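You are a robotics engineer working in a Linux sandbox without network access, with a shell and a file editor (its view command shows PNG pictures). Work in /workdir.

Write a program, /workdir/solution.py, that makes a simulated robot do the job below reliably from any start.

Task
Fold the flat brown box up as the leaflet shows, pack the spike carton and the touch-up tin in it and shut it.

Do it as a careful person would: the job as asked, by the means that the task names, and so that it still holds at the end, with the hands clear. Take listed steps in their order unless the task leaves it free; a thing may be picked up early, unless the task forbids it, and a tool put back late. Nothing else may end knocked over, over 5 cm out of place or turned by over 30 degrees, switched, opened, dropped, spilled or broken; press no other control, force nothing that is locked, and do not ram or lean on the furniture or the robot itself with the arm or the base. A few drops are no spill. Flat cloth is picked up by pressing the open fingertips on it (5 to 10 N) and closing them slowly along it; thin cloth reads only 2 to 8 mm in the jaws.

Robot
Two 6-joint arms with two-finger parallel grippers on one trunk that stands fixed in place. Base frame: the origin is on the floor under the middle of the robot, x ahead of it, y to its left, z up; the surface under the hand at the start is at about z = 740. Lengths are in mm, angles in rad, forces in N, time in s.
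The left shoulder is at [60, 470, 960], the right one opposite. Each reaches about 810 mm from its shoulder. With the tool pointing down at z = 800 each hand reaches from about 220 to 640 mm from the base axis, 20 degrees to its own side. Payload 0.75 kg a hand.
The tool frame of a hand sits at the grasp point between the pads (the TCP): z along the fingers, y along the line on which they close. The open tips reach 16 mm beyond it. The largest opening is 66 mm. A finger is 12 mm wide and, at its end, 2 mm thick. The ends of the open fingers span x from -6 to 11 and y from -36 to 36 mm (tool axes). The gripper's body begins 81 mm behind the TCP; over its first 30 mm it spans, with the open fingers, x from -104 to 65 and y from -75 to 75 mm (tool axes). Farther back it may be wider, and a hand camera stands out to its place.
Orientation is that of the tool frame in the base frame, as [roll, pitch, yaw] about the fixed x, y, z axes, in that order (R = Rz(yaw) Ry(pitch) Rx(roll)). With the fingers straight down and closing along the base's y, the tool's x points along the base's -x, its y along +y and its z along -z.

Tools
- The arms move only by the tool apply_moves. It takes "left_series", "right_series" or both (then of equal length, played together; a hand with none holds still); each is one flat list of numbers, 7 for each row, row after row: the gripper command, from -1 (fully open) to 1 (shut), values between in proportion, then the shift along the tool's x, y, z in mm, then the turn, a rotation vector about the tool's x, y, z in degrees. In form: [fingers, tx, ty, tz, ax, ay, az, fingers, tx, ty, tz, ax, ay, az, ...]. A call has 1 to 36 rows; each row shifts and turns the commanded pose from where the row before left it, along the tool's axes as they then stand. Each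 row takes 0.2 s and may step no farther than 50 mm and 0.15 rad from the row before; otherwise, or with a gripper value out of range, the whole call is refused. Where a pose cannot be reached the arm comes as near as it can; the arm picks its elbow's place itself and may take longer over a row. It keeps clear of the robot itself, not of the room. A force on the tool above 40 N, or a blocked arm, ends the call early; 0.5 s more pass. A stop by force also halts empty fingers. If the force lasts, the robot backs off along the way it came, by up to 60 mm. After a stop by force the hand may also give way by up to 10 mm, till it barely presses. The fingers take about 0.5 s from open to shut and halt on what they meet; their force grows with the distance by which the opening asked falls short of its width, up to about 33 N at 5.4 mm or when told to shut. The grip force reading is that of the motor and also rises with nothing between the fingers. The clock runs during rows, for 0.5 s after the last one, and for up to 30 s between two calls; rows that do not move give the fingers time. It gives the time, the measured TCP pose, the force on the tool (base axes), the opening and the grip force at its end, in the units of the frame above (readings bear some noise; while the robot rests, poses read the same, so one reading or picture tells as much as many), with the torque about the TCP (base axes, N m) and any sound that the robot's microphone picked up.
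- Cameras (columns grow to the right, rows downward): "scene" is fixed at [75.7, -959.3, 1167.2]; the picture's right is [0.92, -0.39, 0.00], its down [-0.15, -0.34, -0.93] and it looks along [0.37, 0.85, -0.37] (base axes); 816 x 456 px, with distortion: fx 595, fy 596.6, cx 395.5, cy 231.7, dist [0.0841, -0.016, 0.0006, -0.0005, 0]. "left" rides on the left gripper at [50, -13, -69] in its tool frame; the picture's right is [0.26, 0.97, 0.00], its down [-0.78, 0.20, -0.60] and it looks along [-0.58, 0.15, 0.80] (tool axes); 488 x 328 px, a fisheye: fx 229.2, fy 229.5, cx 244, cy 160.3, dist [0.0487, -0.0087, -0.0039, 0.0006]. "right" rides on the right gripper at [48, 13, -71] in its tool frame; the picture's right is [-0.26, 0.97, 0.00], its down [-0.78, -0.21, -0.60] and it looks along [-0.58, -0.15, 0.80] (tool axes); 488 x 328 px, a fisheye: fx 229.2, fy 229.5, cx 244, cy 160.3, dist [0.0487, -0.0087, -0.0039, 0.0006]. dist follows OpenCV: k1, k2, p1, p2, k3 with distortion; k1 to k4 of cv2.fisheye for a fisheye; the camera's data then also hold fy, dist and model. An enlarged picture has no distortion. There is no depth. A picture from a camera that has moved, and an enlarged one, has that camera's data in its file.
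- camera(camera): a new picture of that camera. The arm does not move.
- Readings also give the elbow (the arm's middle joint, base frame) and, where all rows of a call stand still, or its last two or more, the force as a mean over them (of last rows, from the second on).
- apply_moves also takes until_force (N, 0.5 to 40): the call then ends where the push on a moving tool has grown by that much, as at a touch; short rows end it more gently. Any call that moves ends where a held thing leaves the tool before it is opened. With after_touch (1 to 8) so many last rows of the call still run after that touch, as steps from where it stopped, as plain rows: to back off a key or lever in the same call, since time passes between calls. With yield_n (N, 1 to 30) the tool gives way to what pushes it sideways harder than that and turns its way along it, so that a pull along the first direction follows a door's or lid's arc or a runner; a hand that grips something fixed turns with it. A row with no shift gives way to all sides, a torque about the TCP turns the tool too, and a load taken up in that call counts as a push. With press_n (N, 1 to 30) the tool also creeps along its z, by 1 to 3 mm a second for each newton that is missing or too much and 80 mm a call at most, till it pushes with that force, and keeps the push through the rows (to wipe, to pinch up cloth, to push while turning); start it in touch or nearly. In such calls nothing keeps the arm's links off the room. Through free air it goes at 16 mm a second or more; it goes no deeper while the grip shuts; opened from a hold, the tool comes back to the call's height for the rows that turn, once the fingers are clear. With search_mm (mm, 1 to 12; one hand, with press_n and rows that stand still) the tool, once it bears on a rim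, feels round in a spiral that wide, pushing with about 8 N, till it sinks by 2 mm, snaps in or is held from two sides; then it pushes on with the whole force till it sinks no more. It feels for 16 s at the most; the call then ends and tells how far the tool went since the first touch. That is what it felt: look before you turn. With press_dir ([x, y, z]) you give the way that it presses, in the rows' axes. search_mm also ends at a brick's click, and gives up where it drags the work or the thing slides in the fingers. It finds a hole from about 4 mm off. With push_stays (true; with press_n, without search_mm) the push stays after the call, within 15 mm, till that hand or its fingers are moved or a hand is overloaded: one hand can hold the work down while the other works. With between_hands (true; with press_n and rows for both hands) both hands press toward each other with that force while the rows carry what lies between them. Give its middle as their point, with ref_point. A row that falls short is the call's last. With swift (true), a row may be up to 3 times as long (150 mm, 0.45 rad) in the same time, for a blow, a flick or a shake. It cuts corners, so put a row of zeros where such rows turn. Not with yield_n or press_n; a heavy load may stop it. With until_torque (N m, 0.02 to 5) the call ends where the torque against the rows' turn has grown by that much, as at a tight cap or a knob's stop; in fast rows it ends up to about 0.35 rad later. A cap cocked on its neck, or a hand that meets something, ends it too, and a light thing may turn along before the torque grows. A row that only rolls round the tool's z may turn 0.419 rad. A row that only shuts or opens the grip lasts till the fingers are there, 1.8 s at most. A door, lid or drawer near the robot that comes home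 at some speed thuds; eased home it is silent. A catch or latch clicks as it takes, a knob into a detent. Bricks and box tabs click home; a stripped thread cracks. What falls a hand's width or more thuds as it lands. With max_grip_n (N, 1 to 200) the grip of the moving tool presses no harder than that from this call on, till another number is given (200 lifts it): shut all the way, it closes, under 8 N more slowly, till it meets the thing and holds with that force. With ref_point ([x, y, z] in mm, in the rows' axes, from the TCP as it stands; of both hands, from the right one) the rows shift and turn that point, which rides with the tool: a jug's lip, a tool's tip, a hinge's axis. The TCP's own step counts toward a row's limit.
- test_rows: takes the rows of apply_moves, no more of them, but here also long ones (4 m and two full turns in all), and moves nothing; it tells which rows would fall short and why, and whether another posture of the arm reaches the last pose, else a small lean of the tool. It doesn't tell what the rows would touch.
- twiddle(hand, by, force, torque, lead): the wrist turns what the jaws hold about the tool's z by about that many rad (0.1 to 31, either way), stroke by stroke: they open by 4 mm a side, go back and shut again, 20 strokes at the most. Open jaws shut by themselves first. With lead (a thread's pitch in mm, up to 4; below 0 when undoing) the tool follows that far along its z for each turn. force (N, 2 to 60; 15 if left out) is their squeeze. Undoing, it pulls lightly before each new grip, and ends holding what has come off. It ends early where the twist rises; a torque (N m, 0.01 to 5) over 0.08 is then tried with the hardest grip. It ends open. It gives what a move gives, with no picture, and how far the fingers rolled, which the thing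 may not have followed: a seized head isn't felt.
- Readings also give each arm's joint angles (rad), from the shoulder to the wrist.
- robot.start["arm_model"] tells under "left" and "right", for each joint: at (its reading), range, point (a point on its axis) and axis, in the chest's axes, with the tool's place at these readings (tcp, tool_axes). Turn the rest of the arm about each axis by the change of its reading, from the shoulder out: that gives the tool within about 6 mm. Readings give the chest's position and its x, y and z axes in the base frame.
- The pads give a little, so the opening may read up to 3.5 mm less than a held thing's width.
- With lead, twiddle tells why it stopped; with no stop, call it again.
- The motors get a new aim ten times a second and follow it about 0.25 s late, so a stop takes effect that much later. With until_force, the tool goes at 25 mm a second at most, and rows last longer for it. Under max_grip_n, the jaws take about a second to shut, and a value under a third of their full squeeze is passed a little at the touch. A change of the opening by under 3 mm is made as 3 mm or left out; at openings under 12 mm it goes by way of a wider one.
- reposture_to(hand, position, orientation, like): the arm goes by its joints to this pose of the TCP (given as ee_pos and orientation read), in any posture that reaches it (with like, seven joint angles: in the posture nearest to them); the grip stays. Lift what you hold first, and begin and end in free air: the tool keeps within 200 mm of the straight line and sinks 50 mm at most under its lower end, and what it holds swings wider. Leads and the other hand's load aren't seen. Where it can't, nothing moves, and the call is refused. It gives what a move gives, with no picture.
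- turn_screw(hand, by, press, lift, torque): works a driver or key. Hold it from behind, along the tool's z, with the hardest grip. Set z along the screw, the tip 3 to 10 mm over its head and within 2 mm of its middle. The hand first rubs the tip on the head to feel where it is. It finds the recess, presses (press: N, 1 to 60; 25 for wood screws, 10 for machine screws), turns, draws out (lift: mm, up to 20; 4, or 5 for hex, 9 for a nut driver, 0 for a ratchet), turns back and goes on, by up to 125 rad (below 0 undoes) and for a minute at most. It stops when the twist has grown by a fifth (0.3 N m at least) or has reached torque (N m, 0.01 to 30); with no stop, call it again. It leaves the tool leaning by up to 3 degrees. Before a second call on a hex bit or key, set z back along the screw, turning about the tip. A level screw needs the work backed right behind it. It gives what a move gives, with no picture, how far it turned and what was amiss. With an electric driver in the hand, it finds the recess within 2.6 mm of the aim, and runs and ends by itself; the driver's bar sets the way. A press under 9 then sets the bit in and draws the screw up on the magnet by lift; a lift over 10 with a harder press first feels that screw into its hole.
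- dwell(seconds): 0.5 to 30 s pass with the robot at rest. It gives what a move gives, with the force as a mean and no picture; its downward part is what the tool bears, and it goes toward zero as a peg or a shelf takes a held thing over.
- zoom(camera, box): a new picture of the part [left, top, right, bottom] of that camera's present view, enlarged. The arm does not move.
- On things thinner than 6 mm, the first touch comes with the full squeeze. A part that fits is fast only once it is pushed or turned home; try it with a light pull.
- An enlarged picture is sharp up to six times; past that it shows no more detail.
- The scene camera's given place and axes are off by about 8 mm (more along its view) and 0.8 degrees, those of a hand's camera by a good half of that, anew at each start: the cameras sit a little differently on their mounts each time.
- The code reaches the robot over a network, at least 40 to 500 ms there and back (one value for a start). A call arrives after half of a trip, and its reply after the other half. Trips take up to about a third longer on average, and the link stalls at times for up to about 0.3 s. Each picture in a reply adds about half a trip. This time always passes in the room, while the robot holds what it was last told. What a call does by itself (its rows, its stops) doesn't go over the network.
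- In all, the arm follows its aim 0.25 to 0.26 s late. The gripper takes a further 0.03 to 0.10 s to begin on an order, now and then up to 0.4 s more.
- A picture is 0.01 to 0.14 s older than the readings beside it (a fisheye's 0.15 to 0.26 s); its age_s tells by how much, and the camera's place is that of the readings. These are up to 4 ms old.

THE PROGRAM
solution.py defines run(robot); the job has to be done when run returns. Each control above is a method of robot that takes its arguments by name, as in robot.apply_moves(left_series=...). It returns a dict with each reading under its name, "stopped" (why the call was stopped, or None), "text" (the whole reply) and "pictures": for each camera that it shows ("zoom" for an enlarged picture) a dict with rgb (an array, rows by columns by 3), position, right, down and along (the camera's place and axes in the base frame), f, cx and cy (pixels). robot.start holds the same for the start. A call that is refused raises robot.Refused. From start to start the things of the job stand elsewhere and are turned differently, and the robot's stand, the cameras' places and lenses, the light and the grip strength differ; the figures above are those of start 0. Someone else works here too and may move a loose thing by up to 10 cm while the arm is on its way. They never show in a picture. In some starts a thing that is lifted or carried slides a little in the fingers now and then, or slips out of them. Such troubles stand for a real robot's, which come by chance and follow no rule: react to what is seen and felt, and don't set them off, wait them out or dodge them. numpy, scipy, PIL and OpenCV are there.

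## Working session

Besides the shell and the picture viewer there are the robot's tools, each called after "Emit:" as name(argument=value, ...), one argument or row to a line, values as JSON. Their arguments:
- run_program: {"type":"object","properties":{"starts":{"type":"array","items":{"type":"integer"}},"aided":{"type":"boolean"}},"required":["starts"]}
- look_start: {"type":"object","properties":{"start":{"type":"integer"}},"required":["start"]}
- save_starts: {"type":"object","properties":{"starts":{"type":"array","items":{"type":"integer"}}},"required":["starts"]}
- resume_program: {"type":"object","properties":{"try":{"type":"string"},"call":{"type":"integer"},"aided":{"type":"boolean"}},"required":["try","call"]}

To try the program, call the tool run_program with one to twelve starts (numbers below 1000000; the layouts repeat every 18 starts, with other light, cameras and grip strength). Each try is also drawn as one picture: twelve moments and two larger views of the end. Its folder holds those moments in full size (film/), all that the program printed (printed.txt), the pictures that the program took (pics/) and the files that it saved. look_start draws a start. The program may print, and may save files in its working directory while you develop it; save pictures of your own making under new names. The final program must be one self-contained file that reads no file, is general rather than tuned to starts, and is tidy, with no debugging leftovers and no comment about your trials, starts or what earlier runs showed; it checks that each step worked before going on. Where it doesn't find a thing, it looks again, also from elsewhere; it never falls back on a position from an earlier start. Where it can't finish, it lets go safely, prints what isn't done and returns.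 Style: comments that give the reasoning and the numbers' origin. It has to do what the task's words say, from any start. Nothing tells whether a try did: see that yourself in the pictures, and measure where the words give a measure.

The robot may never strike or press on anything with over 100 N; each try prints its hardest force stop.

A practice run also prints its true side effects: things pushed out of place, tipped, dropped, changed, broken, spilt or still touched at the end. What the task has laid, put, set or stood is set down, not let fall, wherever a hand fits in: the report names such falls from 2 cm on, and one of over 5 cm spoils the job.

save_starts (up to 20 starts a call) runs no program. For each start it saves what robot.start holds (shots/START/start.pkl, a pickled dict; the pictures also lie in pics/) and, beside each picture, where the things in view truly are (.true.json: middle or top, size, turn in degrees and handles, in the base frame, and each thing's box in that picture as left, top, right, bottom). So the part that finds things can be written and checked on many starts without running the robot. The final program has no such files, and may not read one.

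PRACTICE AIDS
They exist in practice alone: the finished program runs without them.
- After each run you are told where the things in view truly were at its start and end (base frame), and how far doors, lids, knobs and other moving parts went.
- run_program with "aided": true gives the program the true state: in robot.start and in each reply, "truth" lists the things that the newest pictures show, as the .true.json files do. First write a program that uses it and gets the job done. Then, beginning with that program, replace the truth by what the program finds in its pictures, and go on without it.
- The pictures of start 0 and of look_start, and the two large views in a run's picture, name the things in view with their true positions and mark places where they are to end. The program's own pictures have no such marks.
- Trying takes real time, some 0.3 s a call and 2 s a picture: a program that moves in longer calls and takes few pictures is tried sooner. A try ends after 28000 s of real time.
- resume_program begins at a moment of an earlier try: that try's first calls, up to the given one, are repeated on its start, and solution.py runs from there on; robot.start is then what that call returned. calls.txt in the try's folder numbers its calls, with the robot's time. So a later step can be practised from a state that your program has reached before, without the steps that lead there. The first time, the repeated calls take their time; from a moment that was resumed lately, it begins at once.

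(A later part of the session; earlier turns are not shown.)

```bash
cd /workdir; cat src/i_plan2.py src/j_worker.py
```

```text
# ---------------------------------------------------------------- moving the box and the items

# Where the box's floor should lie for each kind of work (x, y, yaw), found by searching the margins
# above. The first two hold whichever way the lid points; the others are mirrored if it points left.
STATIONS = {'near side': (415, -50, 14), 'far side': (357, -105, 4), 'ears': (372, 2, 0), 'lid': (398, 120, 0),
            'flap': (398, 180, 0), 'shut': (400, 15, 0)}
SIDES_UP = {'side+': 90, 'side-': 90}
TRAY = {**SIDES_UP, **dict.fromkeys(('front', 'top', 'inner', 'front ear+', 'front ear-', 'back ear+', 'back ear-'), 90)}
SHAPES = {'near side': {}, 'far side': {}, 'ears': SIDES_UP, 'lid': TRAY, 'flap': TRAY, 'shut': TRAY}
MIDDLE = pose(np.eye(3), [0, 70, 0])


def sides(B):
    """The tags of the side nearer to the robot and of the farther one."""
    return '-+' if B[1, 1] > 0 else '+-'


def station(name, B):
    x, y, yaw = STATIONS[name]
    if B[1, 1] < 0:
        return on_table(x, y, 180 + yaw)
    return on_table(x, y, yaw) if 'side' in name else on_table(x, -y, -yaw)


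def gliding(A, B, share):
    """The box on its way from A to B, turning about the middle of the blank."""
    return between(A @ MIDDLE, B @ MIDDLE, share) @ inv(MIDDLE)


def plan_slide(B, angles, things, to, bench):
    """For each hand a spot on the flat-lying card to press on and its orientation (base frame), and where
    the box will be. Two hands steer it; where only one reaches, that drags it 100 mm of the way."""
    tipped = angles['floor'] > 10
    ys = [140, 170, 230, 270] + ([] if tipped else [-30, 20, 110] + [-170, -110] * (angles['front'] < 5))
    # Beside the front and back walls are slits, in which a fingertip that slips would catch.
    spots = np.array([(x, y, CARD) for x in (0, -55, 55) for y in ys if x == 0 or not 100 < abs(y) < 150])
    shift = (to @ MIDDLE - B @ MIDDLE)[:3, 3]
    best = -15.0, None
    for end, count in (to, 2), (moved(B, shift * min(1, 100 / np.linalg.norm(shift))), 1):
        places = [gliding(B, end, share) for share in (0, 0.5, 1)]
        points = [np.vstack([xf(P, card(angles)), things]) for P in places]
        tips = np.array([xf(P, spots) for P in places])
        # Best are spots on the middle line that are not far from the shoulder; all need the bench under them.
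        cost = {h: np.maximum(np.linalg.norm(tips - SHOULDER[h], axis=-1).max(0) - 580, 0) / 8 + abs(spots[:, 0]) / 20
                + 99 * (on_bench(bench, tips).min(0) < 12) for h in HANDS}
        if count == 2:
            span = (spots[:, None, 1] - spots[None, :, 1]) * np.sign(B[1, 1])
            both = np.add.outer(*cost.values()) + abs(span - 290) / 60 + 99 * (span < (125 if tipped else 190))
            choices = [(both[i, j], {'left': i, 'right': j}) for i, j in np.ndindex(both.shape)]
        else:
            choices = [(cost[h][i], {h: i}) for h in HANDS for i in range(len(spots))]
        for price, choice in sorted(choices, key=lambda entry: entry[0])[:30]:
            m, balls, found = 20.0, None, {}
            for hand, i in choice.items():
                k, R = poker(hand, tips[:, i], points, balls, best[0] + price) if m - price > best[0] else (m, None)
                if R is None:
                    break
                m, found[hand] = min(m, k), (spots[i], R)
                balls = [body(hand, pose(R, tip - TIP * R[:, 2]), SHUT) for tip in tips[:, i]]
            else:
                best = max(best, (m - price, (found, end)), key=lambda entry: entry[0])
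        if best[1]:
            break
    return best


def plan_carry(name, start, targets, points):
    """Hand, grip (the tool in the item's frame) and the item's poses on the way to one of the targets.

    The item stays level, and as low as the things under its way allow, in case it slips."""
    grips, costs = [], []
    for tilt, side, flip in product((0, -12, 12, -22, 22, -32, 32), (0, -7, 7) if name == CARTON else (0,), (1, -1)):
        z = rot([1, 0, 0], side) @ lean([1, 0], tilt)
        grips.append(tip_pose([7 * z[0], 0, 5 + abs(side) / 2], z, [0, flip, 0]))
        costs.append(abs(tilt) / 8 + 1.5 * abs(side))
    ways, efforts, share = [], [], np.r_[0, np.linspace(0, 1, 11), 1]
    for target, bow in product(targets, (0, -0.2, 0.2, -0.4, 0.4)):
        line = target[:3, 3] - start[:3, 3]
        path = start[:3, 3] + np.outer(share, line) + np.outer(bow * np.sin(np.pi * share), cross(UP, line))
        under = cdist(path[:, :2], points[:, :2]) < (68 if name == CARTON else 52)
        height = np.where(under, points[:, 2], TABLE + CARD).max(1) + 11
        path[1:-1, 2] = np.max([height[:-2], height[1:-1], height[2:]], 0)
        yaws = [(place_of(start)[2], place_of(target)[2])] if name == CARTON else product(range(0, 180, 30), range(0, 360, 30))
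        for first, last in yaws:
            for turn in (last - first) % 360, (last - first) % 360 - 360:
                if abs(turn) <= (250 if name == CARTON else 120):
                    c, s = cs(first + share * turn)
                    way = np.tile(np.eye(4), (len(share), 1, 1))
                    way[:, 0, 0], way[:, 0, 1], way[:, 1, 0], way[:, 1, 1], way[:, :3, 3] = c, -s, s, c, path
                    ways.append(way)
                    efforts.append(abs(turn) / 60 + 3 * abs(bow) + (path[:, 2].mean() - TABLE) / 15)
    best, tools = (-15.0, None), np.array(ways)[:, None] @ np.array(grips)[:, None]
    cost = np.add.outer(efforts, costs)
    for hand in HANDS:
        bound = np.minimum(ease(hand, tools).min(-1), 25) - cost
        for k in np.argsort(-bound, None)[:150]:
            i, j = np.unravel_index(k, bound.shape)
            if bound[i, j] > best[0] and np.abs(np.diff(joints(hand, tools[i, j])[5])).max() < 150:
                balls = body(hand, tools[i, j], OPEN)
                m = min(bound[i, j], min(room(balls).min(), gap(balls, points).min() + 15) - cost[i, j])
                best = max(best, (m, (hand, grips[j], ways[i])), key=lambda entry: entry[0])
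    return best


def berths(B, name, carton):
    """Where an item may go in the box; the tin takes the side that the carton has left."""
    if name == CARTON:
        return [B @ pose(rot(UP, yaw), [x, 12, CARD]) for x in (-26, 26) for yaw in (-90, 90)]
    return [B @ pose(np.eye(3), [-35 * np.sign((inv(B) @ carton)[0, 3]), 12, CARD])]


def plan_pack(B, angles, things, name, start, carton):
    things = things[cdist(things[:, :2], xf(start, ITEM_POINTS[name])[:, :2]).min(1) > 1]
    return plan_carry(name, start, berths(B, name, carton), np.vstack([xf(B, card(angles)), things]))


def slack_chart(points):
    """For each cell of the bench how far it is outside the area that these points cover; below 0 within it."""
    free = KDTree(points[:, :2]).query(BENCH_CELLS)[0] > 12
    return np.float32(5 * (distance_transform_edt(free) - distance_transform_edt(~free)) + 10)


def taken_up(B, first):
    """Points of the bench that the box and the fingers need at this station, at later ones and in between."""
    names, points = list(STATIONS)[list(STATIONS).index(first):], []
    near, far = sides(B)
    worked = {'near side': ['side' + near], 'far side': ['side' + far], 'ears': ['inner'], 'lid': ['wing+', 'wing-'], 'flap': ['flap']}
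    for name in names:
        to, outline = station(name, B), card(SHAPES[name], above=-9)
        points += [xf(gliding(B, to, share), outline[::2]) for share in np.linspace(0, 1, 5)]
        points += [xf(to, SPREAD[panel] + 22 * np.array([*PANELS[panel][2], 0])) for panel in worked.get(name, ())]
        B = to
    return np.vstack(points)


def parking_places(name, start, slack):
    """Poses at which the item lies where `slack` is largest and that a hand reaches, the best first."""
    cells, beyond = BENCH_CELLS, lambda h, p: np.maximum(np.linalg.norm(p - SHOULDER[h][:2], axis=-1) - 570, 0) ** 2 / 700
    cost = np.min([beyond(h, cells) + beyond(h, start[:2, 3]) for h in HANDS], 0) + np.linalg.norm(cells - start[:2, 3], axis=-1) / 100
    u, v = np.meshgrid(*[np.arange(-55, 56, 5)] * 2, indexing='ij')
    found = []
    for yaw in range(0, 180, 30) if name == CARTON else [0]:
        c, s = cs(yaw)
        shape = (abs(c * u + s * v) <= 48) & (abs(c * v - s * u) <= 26) if name == CARTON else np.hypot(u, v) <= 28
        score = np.minimum(cv2.erode(slack, np.uint8(shape)), 20) - cost
        for _ in range(2 if name == CARTON else 4):
            best = np.unravel_index(score.argmax(), score.shape)
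            found.append((score[best], on_table(*cells[best], yaw)))
            score[np.linalg.norm(cells - cells[best], axis=-1) < 40] = -999
    return sorted(found, key=lambda entry: -entry[0])

# ---------------------------------------------------------------- looking and getting about

NO_FORCE = np.zeros(3)


class Worker:
    """What all steps share: the state of the box, looking, moving between places, holding the card down."""

    def __init__(self, robot):
        self.arms = Arms(robot)
        self.sight = Sight(robot, self.arms)
        self.go, self.aim, self.tip = self.arms.go, self.arms.aim, self.arms.tip
        self.angles, self.expected = dict.fromkeys(PANELS, 0.0), {}     # as last seen; as the step under way should leave them
        self.items, self.fixtures, self.bench = {}, np.zeros((0, 3)), None
        self.tried, self.pressed, self.laid = 0, False, None

    @property
    def B(self):
        return self.arms.frame

    def note(self, *words):
        pass

    def things(self, but=None):
        """Points of all that stands on the bench beside the box."""
        return np.vstack([self.fixtures] + [xf(T, ITEM_POINTS[name]) for name, T in self.items.items() if name != but])

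    def guesses(self):
        """How the box may stand: as the step under way should leave it, or as it was.

        Once the back wall's crease is bent, it may also have rocked from its floor onto its lid, or back."""
        guesses = [{**self.angles, **self.expected}] * bool(self.expected) + [dict(self.angles)]
        return guesses + [{**a, 'floor': a['back'], 'back': a['floor']} for a in guesses if 10 < a['floor'] + a['back'] < 60]

    def obstacles(self, but=None):
        return np.vstack([xf(self.B, card(angles)) for angles in (self.angles, self.guesses()[0])] + [self.things(but)])

    # ---- looking

    def survey(self, shift):
        """Both hands look from high above the bench, and so does the scene camera."""
        views, points = [], self.obstacles() + 25 * UP
        for tip, toward, tilt, closing in SURVEY:
            goals = {}
            for h, flip in zip(HANDS, np.array([[1, 1, 1], [1, -1, 1]])):
                T = tip_pose((tip + shift) * flip + TABLE * UP, lean(toward * flip[:2], tilt), closing * flip[[1, 0, 2]])
                goals[h] = self.over(h, inv(self.B) @ T, points, 250), OPEN
            self.go(goals, swing=True, step=40, hold=1)
            views += [self.sight.view(h) for h in HANDS]
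        return views + [self.sight.view('scene')]

    def best_fit(self, views, starts):
        """The best fit of the box near any of these (angles, place)."""
        fits = []
        for angles, place in starts:
            grid = [value + np.arange(-3, 4) * step for value, step in zip(place, (10, 10, 3))]
            self.sight.expect(search_box(self.sight.placed(views, self.sight.x), angles, *grid), 20, 5)
            fits.append(self.sight.fit(views, angles, FAR))
        return max(fits, key=lambda fit: fit.share)

    def find_items(self, views):
        """Searches the whole bench. An item that does not show keeps its last place, but only as one to keep clear of."""
        found = {name: locate_item(views, name) for name in (CARTON, TIN)}
        self.note('items', *found.values())
        self.items.update({name: T for name, T in found.items() if T is not None})

    def glance(self, hand):
        """One picture brings the box's place and that hand's errors up to date."""
        views = [self.sight.view(hand)]
        self.sight.loosen(1, 0.3)
        fit = self.sight.fit(views, self.angles)
        self.note('look', hand, fit)
        if fit.count > 20 and fit.share < 0.72 or apart(self.B, on_table(*fit.x[BOX]), 14, 4) > 1:
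            raise Trouble('the box is not where it was')
        self.sight.accept(fit, views)

    def measure(self, views, reaches):
        """Finds the box's place and the angles in doubt; all angles, if those don't explain the pictures.

        A right model has 0.85 of its outline found or more, one that is 20 mm off about half."""
        guesses = self.guesses()
        fit = max((self.sight.fit(views, angles, reaches) for angles in guesses), key=lambda fit: fit.share)

        def reading(names):
            likeness = Likeness(self.sight.placed(views, fit.x), on_table(*fit.x[BOX]), self.bench)
            return self.sight.fit(views, likeness.best_angles(guesses, names), start=fit.x)

        unsure = {name for guess in guesses for name in PANELS if name in self.expected or guess[name] != self.angles[name]}
        if unsure:
            fit = reading(unsure)
        if fit.share < 0.8:
            self.note('look', 'first', fit)
            fit = max(fit, reading(PANELS), key=lambda each: each.share - 0.15 * (each is not fit))
        self.note('look', 'all', fit)
        if fit.share < 0.7 or fit.count < 100:
            raise Trouble('the box is not where it was')
        self.sight.accept(fit, views)
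        self.angles.update({name: float(angle) if abs(angle) > 2.5 else 0.0 for name, angle in fit.angles.items()})
        self.expected = {}

    def inspect(self, mm=4.0, deg=1.5):
        """Looks at what came of a step, from both ends of the box, which shows between the open fingers.

        mm, deg: how far the box may be from where it is thought to be."""
        where = placed(self.guesses()[0])
        middle = np.mean([xf(where[name], SPREAD[name]).mean(0) for name in self.expected or ['floor']], 0)
        x, y = np.clip(xf(self.B, [0, middle[1], 0])[:2], (350, -110), (420, 110))
        points, goals = self.obstacles(), {}
        for hand, side in zip(HANDS, (1, -1)):
            T = inv(self.B) @ tip_pose([x, y + 165 * side, TABLE + 160], -UP, [side, 0, 0])
            goals[hand] = self.over(hand, T, points, 130), OPEN
        self.travel(goals, 25)
        views = [self.sight.view(name) for name in (*HANDS, 'scene')]
        self.sight.loosen(mm, deg)
        self.measure(views, FAR if mm > 8 else NEAR)
        # From here an item's place is good to about 15 mm only, which tells if someone has moved it.
        for name, T in self.items.items():
            found = locate_item(views, name, T[:3, 3], 112)
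            if found is not None and np.linalg.norm((found - T)[:2, 3]) > 22:
                self.note('moved', name, found)
                self.items[name] = found

    # ---- moving

    def aside(self, hand):
        """A place out of the other hand's way."""
        side = 1 if hand == 'left' else -1
        return inv(self.B) @ tip_pose([370, 330 * side, TABLE + 190], lean([1, 0], 5), [140 * side, 310, 0])

    def over(self, hand, T, points, within):
        """The pose T, lifted clear of what stands within that distance, and drawn in if that is out of reach."""
        tip = tip_of(self.B @ T)
        top = points[np.linalg.norm(points[:, :2] - tip[:2], axis=1) < within, 2].max(initial=TABLE + 25)
        inward = self.B[:3, :3].T @ unit((SHOULDER[hand] - tip) * [1, 1, 0])
        tries = [moved(rise(T, max(0, top + 40 - tip[2])), k * inward) for k in range(0, 61, 10)]
        return max(tries, key=lambda P: min(ease(hand, self.B @ P), 4))

    def clearance(self, way, openings, points):
        """The least margin along a list of poses for both hands, which are passed by the joints."""
        worst = 99.0
        for a, b in zip(way, way[1:]):
            balls = {}
            for h in HANDS:
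                ends = joints(h, self.B @ a[h]), joints(h, self.B @ b[h])
                balls[h] = body(h, np.array([tool_at(h, q) for q in np.linspace(*ends, 9)[1:]]), openings[h])
                if a[h] is not b[h]:
                    worst = min(worst, room(balls[h]).min(), gap(balls[h], points).min(), balls[h][:, 0, 2].min() - TABLE - 30)
            worst = min(worst, *(gap(left, right) - 5 for left, right in zip(*balls.values())))
        return worst

    def travel(self, goals, higher=0):
        """Lifts the hands and swings them over their goals, which are (pose, opening)."""
        points, here = self.obstacles() + higher * UP, {h: self.aim(h) for h in HANDS}
        openings = {h: goals[h][1] if h in goals else self.arms.opening[h] for h in HANDS}
        mix = lambda left, right: {'left': left['left'], 'right': right['right']}
        best = -999.0, None
        for within in 90, 250:
            a, b, c = ({h: self.over(h, where(h), points, within) if h in goals else here[h] for h in HANDS}
                       for where in (here.get, lambda h: goals[h][0], self.aside))
            for way in [a, b], [a, mix(b, a), b], [a, mix(a, b), b], [a, mix(c, a), mix(c, b), b], [a, mix(a, c), mix(b, c), b], [a, c, b]:
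                if best[0] < 8:
                    best = max(best, (self.clearance(way, openings, points), way), key=lambda entry: entry[0])
        self.note('travel', best[0])
        first, *rest = best[1]
        if any(apart(first[h], here[h], 1, 1) > 1 for h in goals):
            self.go({h: first[h] for h in goals}, push=dict.fromkeys(goals, NO_FORCE), step=20)
        self.go({h: [(poses[h], openings[h]) for poses in rest] for h in goals}, swing=True, step=40, hold=1)

    def reach(self, goals, eye):
        """Travels, looks with that hand's camera to aim anew, and lowers the hands onto their goals."""
        self.travel({h: (T, OPEN if h == eye else opening) for h, (T, opening) in goals.items()})
        self.glance(eye)
        self.go({h: [opening] * 2 * (opening != self.arms.opening[h]) + [T] for h, (T, opening) in goals.items()}, step=20, free=True)

    def settle(self, hand, T):
        """Goes to T and corrects till the fingertips are within 2 mm of it."""
        for _ in range(4):
            self.go({hand: T}, step=12, hold=1, free=True)
            if np.linalg.norm((self.tip(hand) - tip_of(T)) * [1, 1, 0.4]) < 2:
                break

    def hold(self, hand, force):
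        """Comes down gently, then presses the card onto the bench."""
        self.go({hand: self.aim(hand)}, press=3, hold=6)
        self.go({hand: [self.aim(hand)] * 6}, press=force, hold=6)
        self.note('hold', hand)

    def release(self, hand):
        """Takes off the sideways push first and the weight slowly, or the fingertip would drag the card."""
        self.go({hand: [self.aim(hand)] * 2}, push={hand: self.arms.force(hand) * UP})
        self.go({hand: [rise(self.aim(hand), z) for z in (1, 2, 3, 4, 6, 8)]}, push={hand: NO_FORCE})
        self.go({hand: rise(self.aim(hand), 30)}, step=10, free=True)

    def trace(self, hand, keys, **options):
        """One call for each key pose, so that the card has time to give."""
        for key in keys:
            self.go({hand: key}, **options)
            self.note('.', hand)

    # ---- moving the box and the items

    def slide(self, to):
        """Presses on the flat card with 8 N a hand, at which the fingertips just hold, and takes it along."""
        m, plan = plan_slide(self.B, self.angles, self.things(), to, self.bench)
        if not plan:
            raise Trouble('the box is out of reach')
        (spots, to), B = plan, self.B
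        self.note('slide', m, place_of(to), *[spot[:2] for spot, _ in spots.values()])
        at = lambda h, P: inv(B) @ pose(spots[h][1], xf(P, spots[h][0]) - TIP * spots[h][1][:, 2])
        self.reach({h: (rise(at(h, B), 12), SHUT) if h in spots else (self.aside(h), OPEN) for h in HANDS}, next(iter(spots)))
        self.go({h: self.aim(h) for h in spots}, press=3, hold=5)
        self.go({h: [self.aim(h)] * 3 for h in spots}, press=8, hold=4)
        off = {h: np.r_[(self.tip(h) - tip_of(at(h, B)))[:2], (self.aim(h) - at(h, B))[2, 3]] for h in spots}
        for shares in (0.17, 0.33), (0.5, 0.67), (0.83, 1):
            self.go({h: [moved(at(h, gliding(B, to, share)), off[h]) for share in shares] for h in spots},
                    push={h: 3 * unit(tip_of(at(h, to)) - tip_of(at(h, B)) + 1e-6) for h in spots}, step=8, press=8)
            self.note('slid', *spots)
        lag = {h: (tip_of(self.aim(h)) - self.tip(h)) * [1, 1, 0] for h in spots}
        if max(map(np.linalg.norm, lag.values())) > 4:
            self.go({h: moved(self.aim(h), lag[h]) for h in spots}, step=4, hold=2, press=8)
        here = {h: moved(self.aim(h), self.tip(h) - tip_of(self.aim(h))) for h in spots}
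        self.go({h: [rise(here[h], z) for z in (2, 4, 8)] for h in spots}, push=dict.fromkeys(spots, NO_FORCE), step=14)
        self.go({h: rise(here[h], 40) for h in spots}, step=14, free=True)
        self.sight.suppose(self.B @ inv(B) @ to)
        self.inspect(15, 5)

    def see_item(self, name, hand, within):
        """Looks for an item near its last place with a hand's camera."""
        found = locate_item([self.sight.view(hand)], name, self.items[name][:3, 3], within)
        self.note('item', name, found)
        if found is None:
            raise Trouble(f'the {name} is not where it was')
        moved_by, self.items[name] = np.linalg.norm((found - self.items[name])[:2, 3]), found
        return moved_by

    def carry(self, name, targets):
        """Takes an item to one of the targets (base frame) and sets it down."""
        width = ITEM_WIDTH[name]
        for _ in range(3):
            m, plan = plan_carry(name, self.items[name], targets, self.obstacles(name))
            if not plan:
                raise Trouble(f'the {name} is out of reach')
            hand, grip, way = plan
            self.note('carry', name, m, hand, place_of(way[-1]))
            self.travel({hand: (inv(self.B) @ rise(way[0] @ grip, 75), OPEN), OTHER[hand]: (self.aside(OTHER[hand]), OPEN)})
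            self.settle(hand, self.aim(hand))
            before = self.items[name]
            if self.see_item(name, hand, 120) < 15 and (name == TIN or apart(before, self.items[name], 99, 8) < 1):
                break
        change = lambda: self.items[name] @ inv(before) if name == CARTON else pose(np.eye(3), (self.items[name] - before)[:3, 3])
        over = lambda: rise(inv(self.B) @ change() @ way[0] @ grip, 36)
        # The jaws have only 6 mm to spare on either side, so the hand looks again from close by.
        self.settle(hand, over())
        if self.see_item(name, hand, 30) > 15:
            raise Trouble(f'the {name} has moved')
        self.settle(hand, over())
        tools = [inv(self.B) @ T @ grip for T in [change() @ way[0], change() @ way[1], *way[2:]]]
        self.go({hand: rise(tools[0], 4)}, step=6, hold=1)
        # The fingertips feel for what the item lies on, and close just above that.
        self.go({hand: self.aim(hand)}, press=3, hold=6)
        self.note('felt', hand)
        if self.tip(hand)[2] > tip_of(tools[0])[2] + 9:
            raise Trouble(f'a finger has landed on the {name}')
        self.go({hand: rise(self.aim(hand), 1)}, push={hand: NO_FORCE})
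        self.go({hand: SHUT}, hold=2, max_grip_n=20)
        self.note('grip', hand)
        if abs(self.arms.width(hand) - width + 1) > 4:
            raise Trouble(f'the {name} is not in the jaws')
        self.go({hand: tools[1:-1]}, step=20, carrying=True, free=True)
        self.items[name] = way[-1]
        self.go({hand: rise(tools[-1], 3)}, step=8, carrying=True)
        self.go({hand: self.aim(hand)}, press=3, hold=5, carrying=True)
        self.note('down', hand)
        self.go({hand: [min(width + 10, OPEN)] * 2}, push={hand: NO_FORCE}, max_grip_n=200)
        self.laid = name
        self.go({hand: rise(self.aim(hand), 80)}, step=12, hold=1)
        self.see_item(name, hand, 60)

    def make_room(self, first):
        """Parks the items where they are out of the way of the box at this station and at all later ones."""
        slack = slack_chart(taken_up(self.B, first))
        for name in self.items:
            now = on_bench(slack, xf(self.items[name], ITEM_POINTS[name])).min()
            if now > 3 or self.angles['back'] > 10:
                continue
            # The fingers need room beside each item, and the chart is good to about 10 mm.
            others = [slack_chart(xf(T, ITEM_POINTS[other])) - 8 for other, T in self.items.items() if other != name]
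            space = np.min([slack] + others, 0)
            space[self.bench < 12] = -999
            best = now - 8, None
            for score, place in parking_places(name, self.items[name], space)[:6]:
                targets = [place, place @ pose(rot(UP, 180), 0)] if name == CARTON else [place]
                if score > best[0] and on_bench(slack, xf(place, ITEM_POINTS[name])).min() > now + 8:
                    m = plan_carry(name, self.items[name], targets, self.obstacles(name))[0]
                    best = max(best, (score + 3 * min(m - 4, 0), targets), key=lambda entry: entry[0])
            if best[1]:
                self.note('park', name, best[0], float(now))
                self.carry(name, best[1])
```

```bash
cd /workdir; cat src/k_job.py src/l_run.py
```

```text
# ---------------------------------------------------------------- the job, step by step

# Too little force on the holding finger lets the blank slip; too much, with the joints' friction, passes the
# robot's limit of 40 N. So each new try at a step takes another.
HOLDS = 21, 24, 18, 22, 20, 24


class Job(Worker):
    """A crease keeps about 0.6 of the angle to which it is bent and held for 3 s, so all are bent too far."""

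    def begin(self):
        """Finds the flat blank, the items and the free bench. End for end the blank looks much alike, so both ways are fitted."""
        for shift in SHIFTS:
            views = self.survey(shift)
            if self.bench is None:
                for h in HANDS:
                    self.sight.mount([view for view in views if view.name == h])
                grid = np.arange(260, 620, 25), np.arange(-350, 251, 25), np.arange(0, 360, 12)
                place = search_box(views[:4] + views[-1:], self.angles, *grid)
                other_way = place_of(on_table(*place) @ MIDDLE @ on_table(0, 0, 180) @ inv(MIDDLE))
                fit = self.best_fit(views, [(self.angles, place), (self.angles, other_way)])
                self.note('look', 'survey', fit)
                if fit.share < 0.65:
                    continue
                self.sight.accept(fit, views)
            self.find_items(views)
            if self.bench is None:
                self.bench, self.fixtures = bench_map(views, np.vstack([xf(self.B, card({}, above=-9)), self.things()]))
                self.sight.chart = self.bench
            if len(self.items) == 2:
                break
        if self.bench is None:
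            raise Trouble('the flat box is not to be seen')

    def ready(self, plan, where, need):
        """The plan for a step; unless it has that margin where the box lies, the box is moved to its station."""
        self.make_room(where)
        for tries in range(4):
            m, how = plan(self.B, self.angles, self.things())
            to = station(where, self.B)
            if m >= need and apart(self.B, to, 200, 20) < 1 or apart(self.B, to, 8, 2.5) < 1 or tries == 3:
                break
            self.slide(to) if self.angles['back'] < 10 else self.lower(to)
        self.note('plan', m, how)
        if not how:
            raise Trouble('out of reach')
        return how

    def feel_bench(self, hand, at, out, tilt):
        """Sets the outer fingertip on the bench and takes the height from that."""
        self.go({hand: self.aim(hand)}, press=4, hold=12)
        at.level += self.tip(hand)[2] - tip_of(at(out, 0, tilt)[0])[2]
        self.note('level', at.level)

    def fold(self, name, where, force, presses, peak=135):
        """Folds a side, a wing or the flap up.

        No fingertip gets under flat card. Pushed hard at the edge it holds by friction, though, and lifts
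        the panel far enough for the crease to keep a bend. Then it goes behind and sweeps the panel over."""
        borne = on_bench(self.bench, xf(self.B, Across(name, 0, 0, 1).behind(-65))) > 5
        hand, at, holder = self.ready(partial(plan_fold, name=name), where, 12 if 'side' in name else 6 if borne else 99)
        other, out, r = OTHER[hand], at.out, at.depth
        self.reach({hand: at(r + 12, 18), other: (rise(holder, 22), SHUT)}, hand)
        ears = {ear + name[-1]: -41 for ear in ('front ear', 'back ear') if name.startswith('side')}
        self.expected = {name: 0.65 * peak + 6 * bool(presses), **ears}
        self.hold(other, HOLDS[self.tried])
        if self.angles[name] < 10:
            self.feel_bench(hand, at, r, 12)
            self.go({hand: at(r - 1, 0)}, press=3, push={hand: -0.45 * force * out}, step=1.5, hold=2)
            at.level += self.tip(hand)[2] - tip_of(at(r, 0)[0])[2]
            self.note('edge', hand)
            self.go({hand: at(r - 3, 0), other: self.aim(other)}, step=0.5, hold=1,
                    push={hand: -force * out, other: self.arms.force(other) + 0.5 * force * out})
            self.note('push', hand)
            lift = ((2, 4), (5, 5), (8, 6), (11, 7), (14, 8), (17, 9), (20, 9), (24, 9), (28, 9), (33, 9), (39, 8), (46, 6))
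            self.go({hand: [at.arc(angle, r - inward, 2) for angle, inward in lift]}, step=2.6, hold=3,
                    push={hand: -force * (cs(35)[0] * out + cs(35)[1] * UP) + 5 * UP})
            self.note('lifted', hand)
            self.go({hand: at.arc(50, r + 2, 4)}, push={hand: -2 * out}, step=2)
            self.go({hand: at(r + 14, 30)}, push={hand: NO_FORCE}, step=10, free=True)
        self.go({hand: at(r + 10, 5)}, step=10)
        self.note('set', hand)
        r -= 14
        self.go({hand: [at.arc(angle, r) for angle in range(15, 76, 10)]}, push={hand: -4 * out}, step=10)
        # Past the upright the jaws close, so that the inner finger stays off the card.
        sweep = [at.arc(angle, r, 0, np.interp(angle, [75, 135], [12, 30]), np.interp(angle, [85, 125], [OPEN, 25]))
                 for angle in range(85, peak + 1, 10)]
        self.go({hand: sweep}, push={hand: -5 * unit(UP + out)}, step=10, hold=0 if presses else 18)
        self.note('over', hand)
        for newtons, rows in presses:
            self.go({hand: [self.aim(hand)] * 3}, press=newtons, along=-UP - 0.5 * out, hold=rows)
            self.note('pressed', hand)
        self.go({hand: sweep[:0:-1]}, push={hand: NO_FORCE}, step=5)
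        self.go({hand: [at(26, r + 4), at(36, r + 4), at(36, 75)]}, step=10, free=True)
        self.release(other)
        self.inspect()

    def ear(self, name):
        """Pushing an ear would bend the side instead, so the jaws take it and turn it about its crease."""
        hand, grip, holder = self.ready(partial(plan_ear, name=name), 'ears', 6)
        other, start = OTHER[hand], float(np.clip(self.angles[name], -27, 90))
        self.reach({hand: (grip(start, 0), OPEN), other: (rise(holder, 22), SHUT)}, hand)
        self.expected = {name: 80, 'side' + name[-1]: 90}
        self.hold(other, 15)
        start = max(start, -6)
        self.go({hand: [(grip(max(start - 12, self.angles[name]), 0), 30), (grip(start, 0), SHUT)]}, hold=2)
        self.note('grip', hand)
        self.go({hand: [grip(angle, 3 * (angle > 60)) for angle in np.arange(141, start, -7)[::-1]]}, turn=8, hold=22)
        self.note('over', hand)
        self.go({hand: [grip(angle, 6) for angle in range(134, 83, -7)] + [26]}, turn=8, hold=2)
        self.release(other)
        self.inspect()

    def prise(self):
        """Gives the front wall its first bend.

        With three creases in a row it would buckle under a push that is hard enough to lift it by friction.
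        So one hand lifts the tray while the other puts a fingertip under the edge."""
        hand, at, grip = self.ready(plan_prise, 'ears', 6)
        other = OTHER[hand]
        self.reach({hand: at(116, 14, 36), other: (rise(grip, 30), 40)}, hand)
        self.expected = {'front': 23, 'top': 0, 'inner': 0}
        self.go({other: grip}, step=10, free=True)
        self.go({other: SHUT}, hold=2)
        self.note('grip', other)
        self.go({hand: at(114, 4, 36), other: about(np.array([0, 200.0, 0]), rot([1, 0, 0], -6)) @ grip}, step=5, free=True)
        self.note('raised', hand, other)
        self.go({hand: at(88, 4, 36)}, step=8)
        self.note('under', hand)
        self.go({other: grip}, step=5)
        self.go({other: [self.aim(other)] * 3}, press=10, hold=4)
        self.note('down', hand, other)
        self.trace(hand, [at(*key, 36) for key in ((82, 16), (74, 32), (63, 47), (50, 60))], push={hand: 2 * (UP - at.out)}, step=4)
        self.go({hand: self.aim(hand)}, hold=10)
        self.note('held', hand, other)
        self.go({hand: [at(*key, 36) for key in ((74, 32), (90, 16), (122, 14))]}, push={hand: NO_FORCE}, step=10)
        self.go({other: [self.aim(other)] * 3 + [40]}, push={other: NO_FORCE}, hold=2)
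        self.inspect()

    def front(self):
        """Raises the front wall and rolls the inner wall over the ears and down.

        Of two creases in a row, the one that breaks first takes all the bend. The wall top's has to be
        that one, or the inner wall comes down short of its slots."""
        hand, at, holder = self.ready(plan_front, 'ears', 6)
        other, out = OTHER[hand], at.out
        keys = lambda *each: [at(*key) for key in each]
        self.reach({hand: at(124, 14, 30), other: (rise(holder, 22), SHUT)}, hand)
        self.expected = {'front': 90, 'top': 80, 'inner': 100, 'front ear+': 90, 'front ear-': 90}
        self.hold(other, 20)
        if self.angles['top'] < 35:
            self.go({hand: at(122, 6, 30)}, free=True)
            self.trace(hand, keys((84, 7, 30), (68, 17, 30), (50, 30, 28), (33, 50, 24, 60), (20, 72, 22, 50), (4, 80, 20, 45)),
                       push={hand: -3 * out}, step=6)
            self.trace(hand, keys((-6, 80, 20, 45), (-14, 77, 20, 45), (-22, 72, 20, 45)), push={hand: -7 * out - 3 * UP}, step=4)
            self.trace(hand, keys((-28, 64, 20, 45), (-30, 57, 20, 45)), push={hand: -2 * out - 8 * UP}, step=4, hold=4)
            self.trace(hand, keys((-20, 56, 20, 45), (-10, 56, 20, 45)), push={hand: 2 * out - 8 * UP}, step=4, hold=6)
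            self.go({hand: keys((0, 75, 20, 45), (25, 95, 20, 45), (25, 115, 20, 45), (85, 105, 40, 50))}, push={hand: NO_FORCE}, step=14)
        self.go({hand: keys((95, 60, 40, 50), (90, 37, 40, 50))}, step=14)
        self.note('back', hand)
        # One fingertip raises the front wall while the other rolls the inner wall down; then both pinch.
        self.trace(hand, [at(away, 36, 40, 50) for away in (30, 18, 9)], push={hand: -3 * out - UP}, step=6)
        self.trace(hand, keys((7, 34, 30, 50), (6, 31, 20, 50)), push={hand: -2 * out - 4 * UP}, step=4, turn=4)
        self.trace(hand, keys((4, 26, 12, 42), (3, 18, 5, 36), (3, 10, 0, 32), (3, 9, 0, 25)), push={hand: -out - 4 * UP}, step=3, turn=4)
        self.go({hand: keys((3, 10, 0, 20), (2, 11, 0, 14), (2, 12, 0, SHUT))}, push={hand: NO_FORCE}, hold=5)
        self.note('pinch', hand)
        self.go({hand: SHUT}, hold=2, max_grip_n=14)
        self.note('eased', hand)
        # Sliding down the pinched wall, the inner finger drags the tabs into their slots.
        for newtons, rows in (10, 4), (18, 8):
            self.go({hand: [self.aim(hand)] * 3}, press=newtons, hold=rows)
            self.note('drag', hand)
        self.go({hand: [self.aim(hand)] * 3}, push={hand: NO_FORCE})
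        self.go({hand: 40}, hold=3, max_grip_n=200)
        self.note('open', hand)
        self.release(other)
        self.inspect()

    def lock(self):
        """Presses the wall top level with the flank of the shut fingers, so that the tabs click home.

        If that brings no click, the inner wall is rolled down once more."""
        if self.tried == 2 and not self.clicked():
            self.front()
        hand, at = self.ready(plan_lock, 'ears' if self.angles['back'] < 10 else 'shut', 6)
        self.reach({hand: (at(-60, 72), SHUT), OTHER[hand]: (self.aside(OTHER[hand]), OPEN)}, hand)
        for newtons, rows in (3, 14), (8, 6), (14, 6), (19, 10):
            self.go({hand: [self.aim(hand)] * 3}, press=newtons, hold=rows)
            self.note('press', hand)
        self.release(hand)
        self.pressed = True
        self.angles.update(dict.fromkeys(('front', 'top', 'inner', 'front ear+', 'front ear-'), 90))
        self.inspect()

    def clicked(self):
        return self.arms.heard.count('click') >= 2

    def tip_tray(self):
        """Bends the back wall's crease: the wall is held down and the tray is tipped up against it.

        The box then rests on its lid, so that wings and flap can be folded on the bench."""
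        hand, R, holder = self.ready(plan_tip, 'lid', 99)
        other, forward = OTHER[hand], np.array([0.0, 1, 0])
        at = lambda tray, out: pose(R, on_front(tray, out) - TIP * R[:, 2])
        self.reach({hand: (at(0, 20), SHUT), other: (rise(holder, 22), SHUT)}, hand)
        self.expected, self.pressed = {'floor': 36, 'back': 0}, False
        self.hold(other, 18)
        self.go({hand: at(0, 3)}, step=5, free=True)
        self.go({hand: [self.aim(hand)] * 3}, press=5, along=forward, hold=4)
        trays = [0, 15, 30, 45, 60, 75, 90, 90, 75, 60, 45]
        for start, end in zip(trays, trays[1:]):
            # The push leads the wall's normal by 12 degrees, which keeps the fingertip from sliding off.
            c, s = cs((start + end) / 2 + 12)
            self.go({hand: moved(self.aim(hand), on_front(end) - on_front(start))}, press=6 if end >= start else 3, step=5,
                    along=c * forward - s * UP, push={hand: 1.5 * (end > start) * (s * forward + c * UP)}, hold=15 * (start == end))
            self.note('tray', hand)
        self.go({hand: moved(self.aim(hand), 30 * (UP - forward))}, push={hand: NO_FORCE}, step=8)
        self.release(other)
        self.inspect()

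    def lower(self, to=None):
        """Takes the tray by a side wall, lays it down, which raises the lid, and moves the box if need be."""
        change = np.eye(4) if to is None else inv(self.B) @ to
        m, plan = plan_lower(self.B, self.angles, self.things(), change)
        if not plan:
            raise Trouble('the tray is out of reach')
        (hand, grip), tray = plan, self.angles['floor']
        at = lambda angle: placed({'floor': angle})['floor'] @ grip
        self.reach({hand: (at(tray) @ pose(np.eye(3), [0, 0, -35]), 50), OTHER[hand]: (self.aside(OTHER[hand]), OPEN)}, hand)
        self.expected = {'floor': 0, 'back': self.angles['back'] + 0.9 * tray}
        self.go({hand: at(tray)}, step=10, free=True)
        self.go({hand: SHUT}, hold=3)
        self.note('grip', hand)
        self.trace(hand, [at(share * tray) for share in (0.67, 0.33, 0) if tray > 3], step=8, turn=4, free=True)
        if to is not None:
            self.go({hand: change @ at(0)}, step=8, turn=3, free=True)
            self.sight.suppose(self.B @ change)
        self.go({hand: 40}, hold=3)
        self.inspect(10, 4)

    def pack(self, name):
        """The carton goes lengthwise to one side, the tin beside it, both well behind where the flap tucks in."""
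        if name not in self.items:
            raise Trouble(f'the {name} is not to be seen')
        self.ready(partial(plan_pack, name=name, start=self.items[name], carton=self.items[CARTON]), 'shut', 3)
        self.carry(name, berths(self.B, name, self.items[CARTON]))

    def packed(self, name):
        """An item that has slipped and fallen into the box, or lies near a wall, is laid anew if it can be taken."""
        strict = self.tried < 3
        if name not in self.items or strict and self.laid != name:
            return False
        x, y, _ = xf(inv(self.B) @ self.items[name], ITEM_POINTS[name]).T
        return max(abs(x).max() - 71, abs(y - 10).max() - 60) < (0 if strict else 18)

    def shut(self):
        """One hand brings the lid over from behind; the other keeps the box from sliding, then tucks the flap in."""
        rear, fork_at, bar = self.ready(plan_shut, 'shut', 8)
        hand = OTHER[rear]
        self.reach({rear: (fork_at(on_lid(self.angles['back'], 0, 135) + [0, 30, -20]), OPEN), hand: (bar(-107, 42, 45), SHUT)}, hand)
        self.expected = {'back': 88, 'lid': 95, 'flap': 85}
        self.go({hand: bar(-87, 42, 45)}, step=5, free=True)
        self.note('ready', hand, rear)
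        closing = (45, 7, 135), (60, 8, 130), (74, 9, 120), (86, 11, 85), (90, 16, 65), (90, 28, 62), (90, 42, 60)
        self.go({rear: [fork_at(on_lid(*key)) for key in closing]}, step=6, hold=3, free=True)
        self.note('close', rear)
        self.go({rear: [fork_at(on_lid(90, lid, 58)) for lid in (52, 63)]}, step=3, hold=6, free=True)
        self.note('close', rear)
        top, forward = self.aim(rear), np.array([0.0, -1, 0])
        tuck = lambda lid, flap: bar(*on_flap(lid, flap)[1:], 45)
        self.go({hand: [bar(-110, 50, 45), bar(-112, 122, 45), tuck(62, min(self.angles['flap'], 65) - 25)]}, step=10, free=True)
        self.note('up', hand, rear)
        # The fingertip stays on one spot of the flap while the lid comes down; a sliding one would jam it.
        for lid, flap, force in (62, 75, 1), (62, 92, 3), (64, 108, 5), (69, 110, 5), (74, 110, 5), (78, 108, 5):
            lower = rise(top, 51 * (np.tan(np.radians(90 - lid)) - np.tan(np.radians(28))))
            self.go({hand: tuck(lid, flap), rear: lower}, push={hand: -force * forward, rear: force * forward}, step=3, hold=1, free=True)
            self.note('tuck', hand, rear)
        self.go({hand: bar(-86, 66, 45), rear: self.aim(rear)}, push={hand: NO_FORCE, rear: NO_FORCE}, step=4)
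        self.note('let go', hand, rear)
        self.go({hand: [bar(-102, 80, 45), bar(-102, 115, 35), bar(-47, 110, 20)]}, step=12, free=True)
        self.go({hand: bar(-47, 80, 20)}, step=6)
        for newtons in 3, 6:
            self.go({hand: [self.aim(hand)] * 3}, press=newtons, hold=14)
            self.note('press', hand)
        self.go({rear: moved(self.aim(rear), [0, 40, 50])}, push={rear: NO_FORCE}, step=8)
        self.release(hand)
        self.inspect(10, 4)

    def steps(self):
        """(what, whether it is done, how), in the leaflet's order."""
        a = self.angles
        near, far = sides(self.B)
        for tag, where in (near, 'near side'), (far, 'far side'):
            yield where, lambda: a['side' + tag] > 83, partial(self.fold, 'side' + tag, where, 15, ((12, 4), (18, 32)))
        for name in 'back ear' + near, 'back ear' + far, 'front ear' + near, 'front ear' + far:
            yield name, lambda: a[name] > 68, partial(self.ear, name)
        yield 'front bent', lambda: a['front'] > 10, self.prise
        yield 'front wall', lambda: a['front'] > 75 and a['top'] + a['inner'] > 160, self.front
        yield 'tabs', lambda: self.pressed and (self.clicked() or self.tried > 3), self.lock
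        yield 'back wall', lambda: a['floor'] + a['back'] > 20, self.tip_tray
        for name in 'wing' + near, 'wing' + far:
            yield name, lambda: a[name] > 86, partial(self.fold, name, 'lid', 14, ((6, 4), (9, 16)))
        yield 'flap', lambda: a['flap'] > 50, partial(self.fold, 'flap', 'flap', 14, (), 105)
        yield 'lid up', lambda: a['floor'] < 8, lambda: self.lower(station('shut', self.B))
        yield 'tabs again', lambda: self.pressed, self.lock
        for name in CARTON, TIN:
            yield name, lambda: self.packed(name), partial(self.pack, name)
        yield 'lid shut', lambda: a['back'] + a['lid'] > 175 and a['flap'] > 45, self.shut

    # ---- the whole job

    def let_go(self):
        """Sets down what is carried, opens the jaws on any card and lifts the hands."""
        for h in HANDS:
            try:
                if self.arms.opening[h] == SHUT and self.arms.width(h) > 1:
                    for newtons in (6, 4) * (self.arms.width(h) > 40):
                        self.go({h: self.aim(h)}, press=newtons, hold=30)
                    self.go({h: min(self.arms.width(h) + 24, OPEN)}, push={h: NO_FORCE}, hold=2, max_grip_n=200)
                self.go({h: rise(self.aim(h), 25)}, push={h: NO_FORCE}, step=6, max_grip_n=200)
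                self.go({h: self.over(h, self.aim(h), self.obstacles(), 120)}, step=12)
            except Trouble as trouble:
                self.note('stuck', trouble)

    def stand_clear(self):
        self.let_go()
        self.travel({h: (self.aside(h), OPEN) for h in HANDS})

    def recover(self):
        """Finds the box and the items anew, up to 150 mm from where the box was, and reads how it stands."""
        last = place_of(self.B)
        grid = [value + np.arange(-6, 7) * step for value, step in zip(last, (25, 25, 10))]
        for k in range(len(SHIFTS)):
            try:
                self.stand_clear()
                views = self.survey(SHIFTS[(self.tried + k) % len(SHIFTS)])
                self.find_items(views)
                starts = [(angles, place) for angles in self.guesses() for place in (last, search_box(views, angles, *grid))]
                fit = self.best_fit(views, starts)
                self.note('look', 'survey', fit)
                if fit.share > 0.5:
                    self.sight.suppose(on_table(*fit.x[BOX]))
                    return self.inspect(10, 4)
            except Trouble as trouble:
                self.note('lost', trouble)
        raise Trouble('the box is not to be seen')

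    def achieve(self, done, how):
        """Tries a step till it is seen to be done."""
        why = 'it did not come out right'
        for self.tried in range(len(HOLDS)):
            if done():
                return
            self.note('step', how)
            try:
                how()
            except Trouble as trouble:
                self.note('trouble', trouble)
                why = trouble
                self.recover()
        if not done():
            raise Trouble(why)

    def work(self):
        """Does the job, and says what is left if it can't."""
        what, steps = 'finding the box', self.steps()
        try:
            self.begin()
            for what, done, how in steps:
                self.achieve(done, how)
            print('The box is packed and shut' + ('.' if self.clicked() else ', but its tabs were not heard to click.'))
        except Trouble as trouble:
            print(f'Stopped: {trouble}. Not done:', ', '.join([what] + [step[0] for step in steps]))
        try:
            self.stand_clear()
        except Trouble as trouble:
            print(f'The hands could not be drawn back: {trouble}')


def run(robot):
    Job(robot).work()
```

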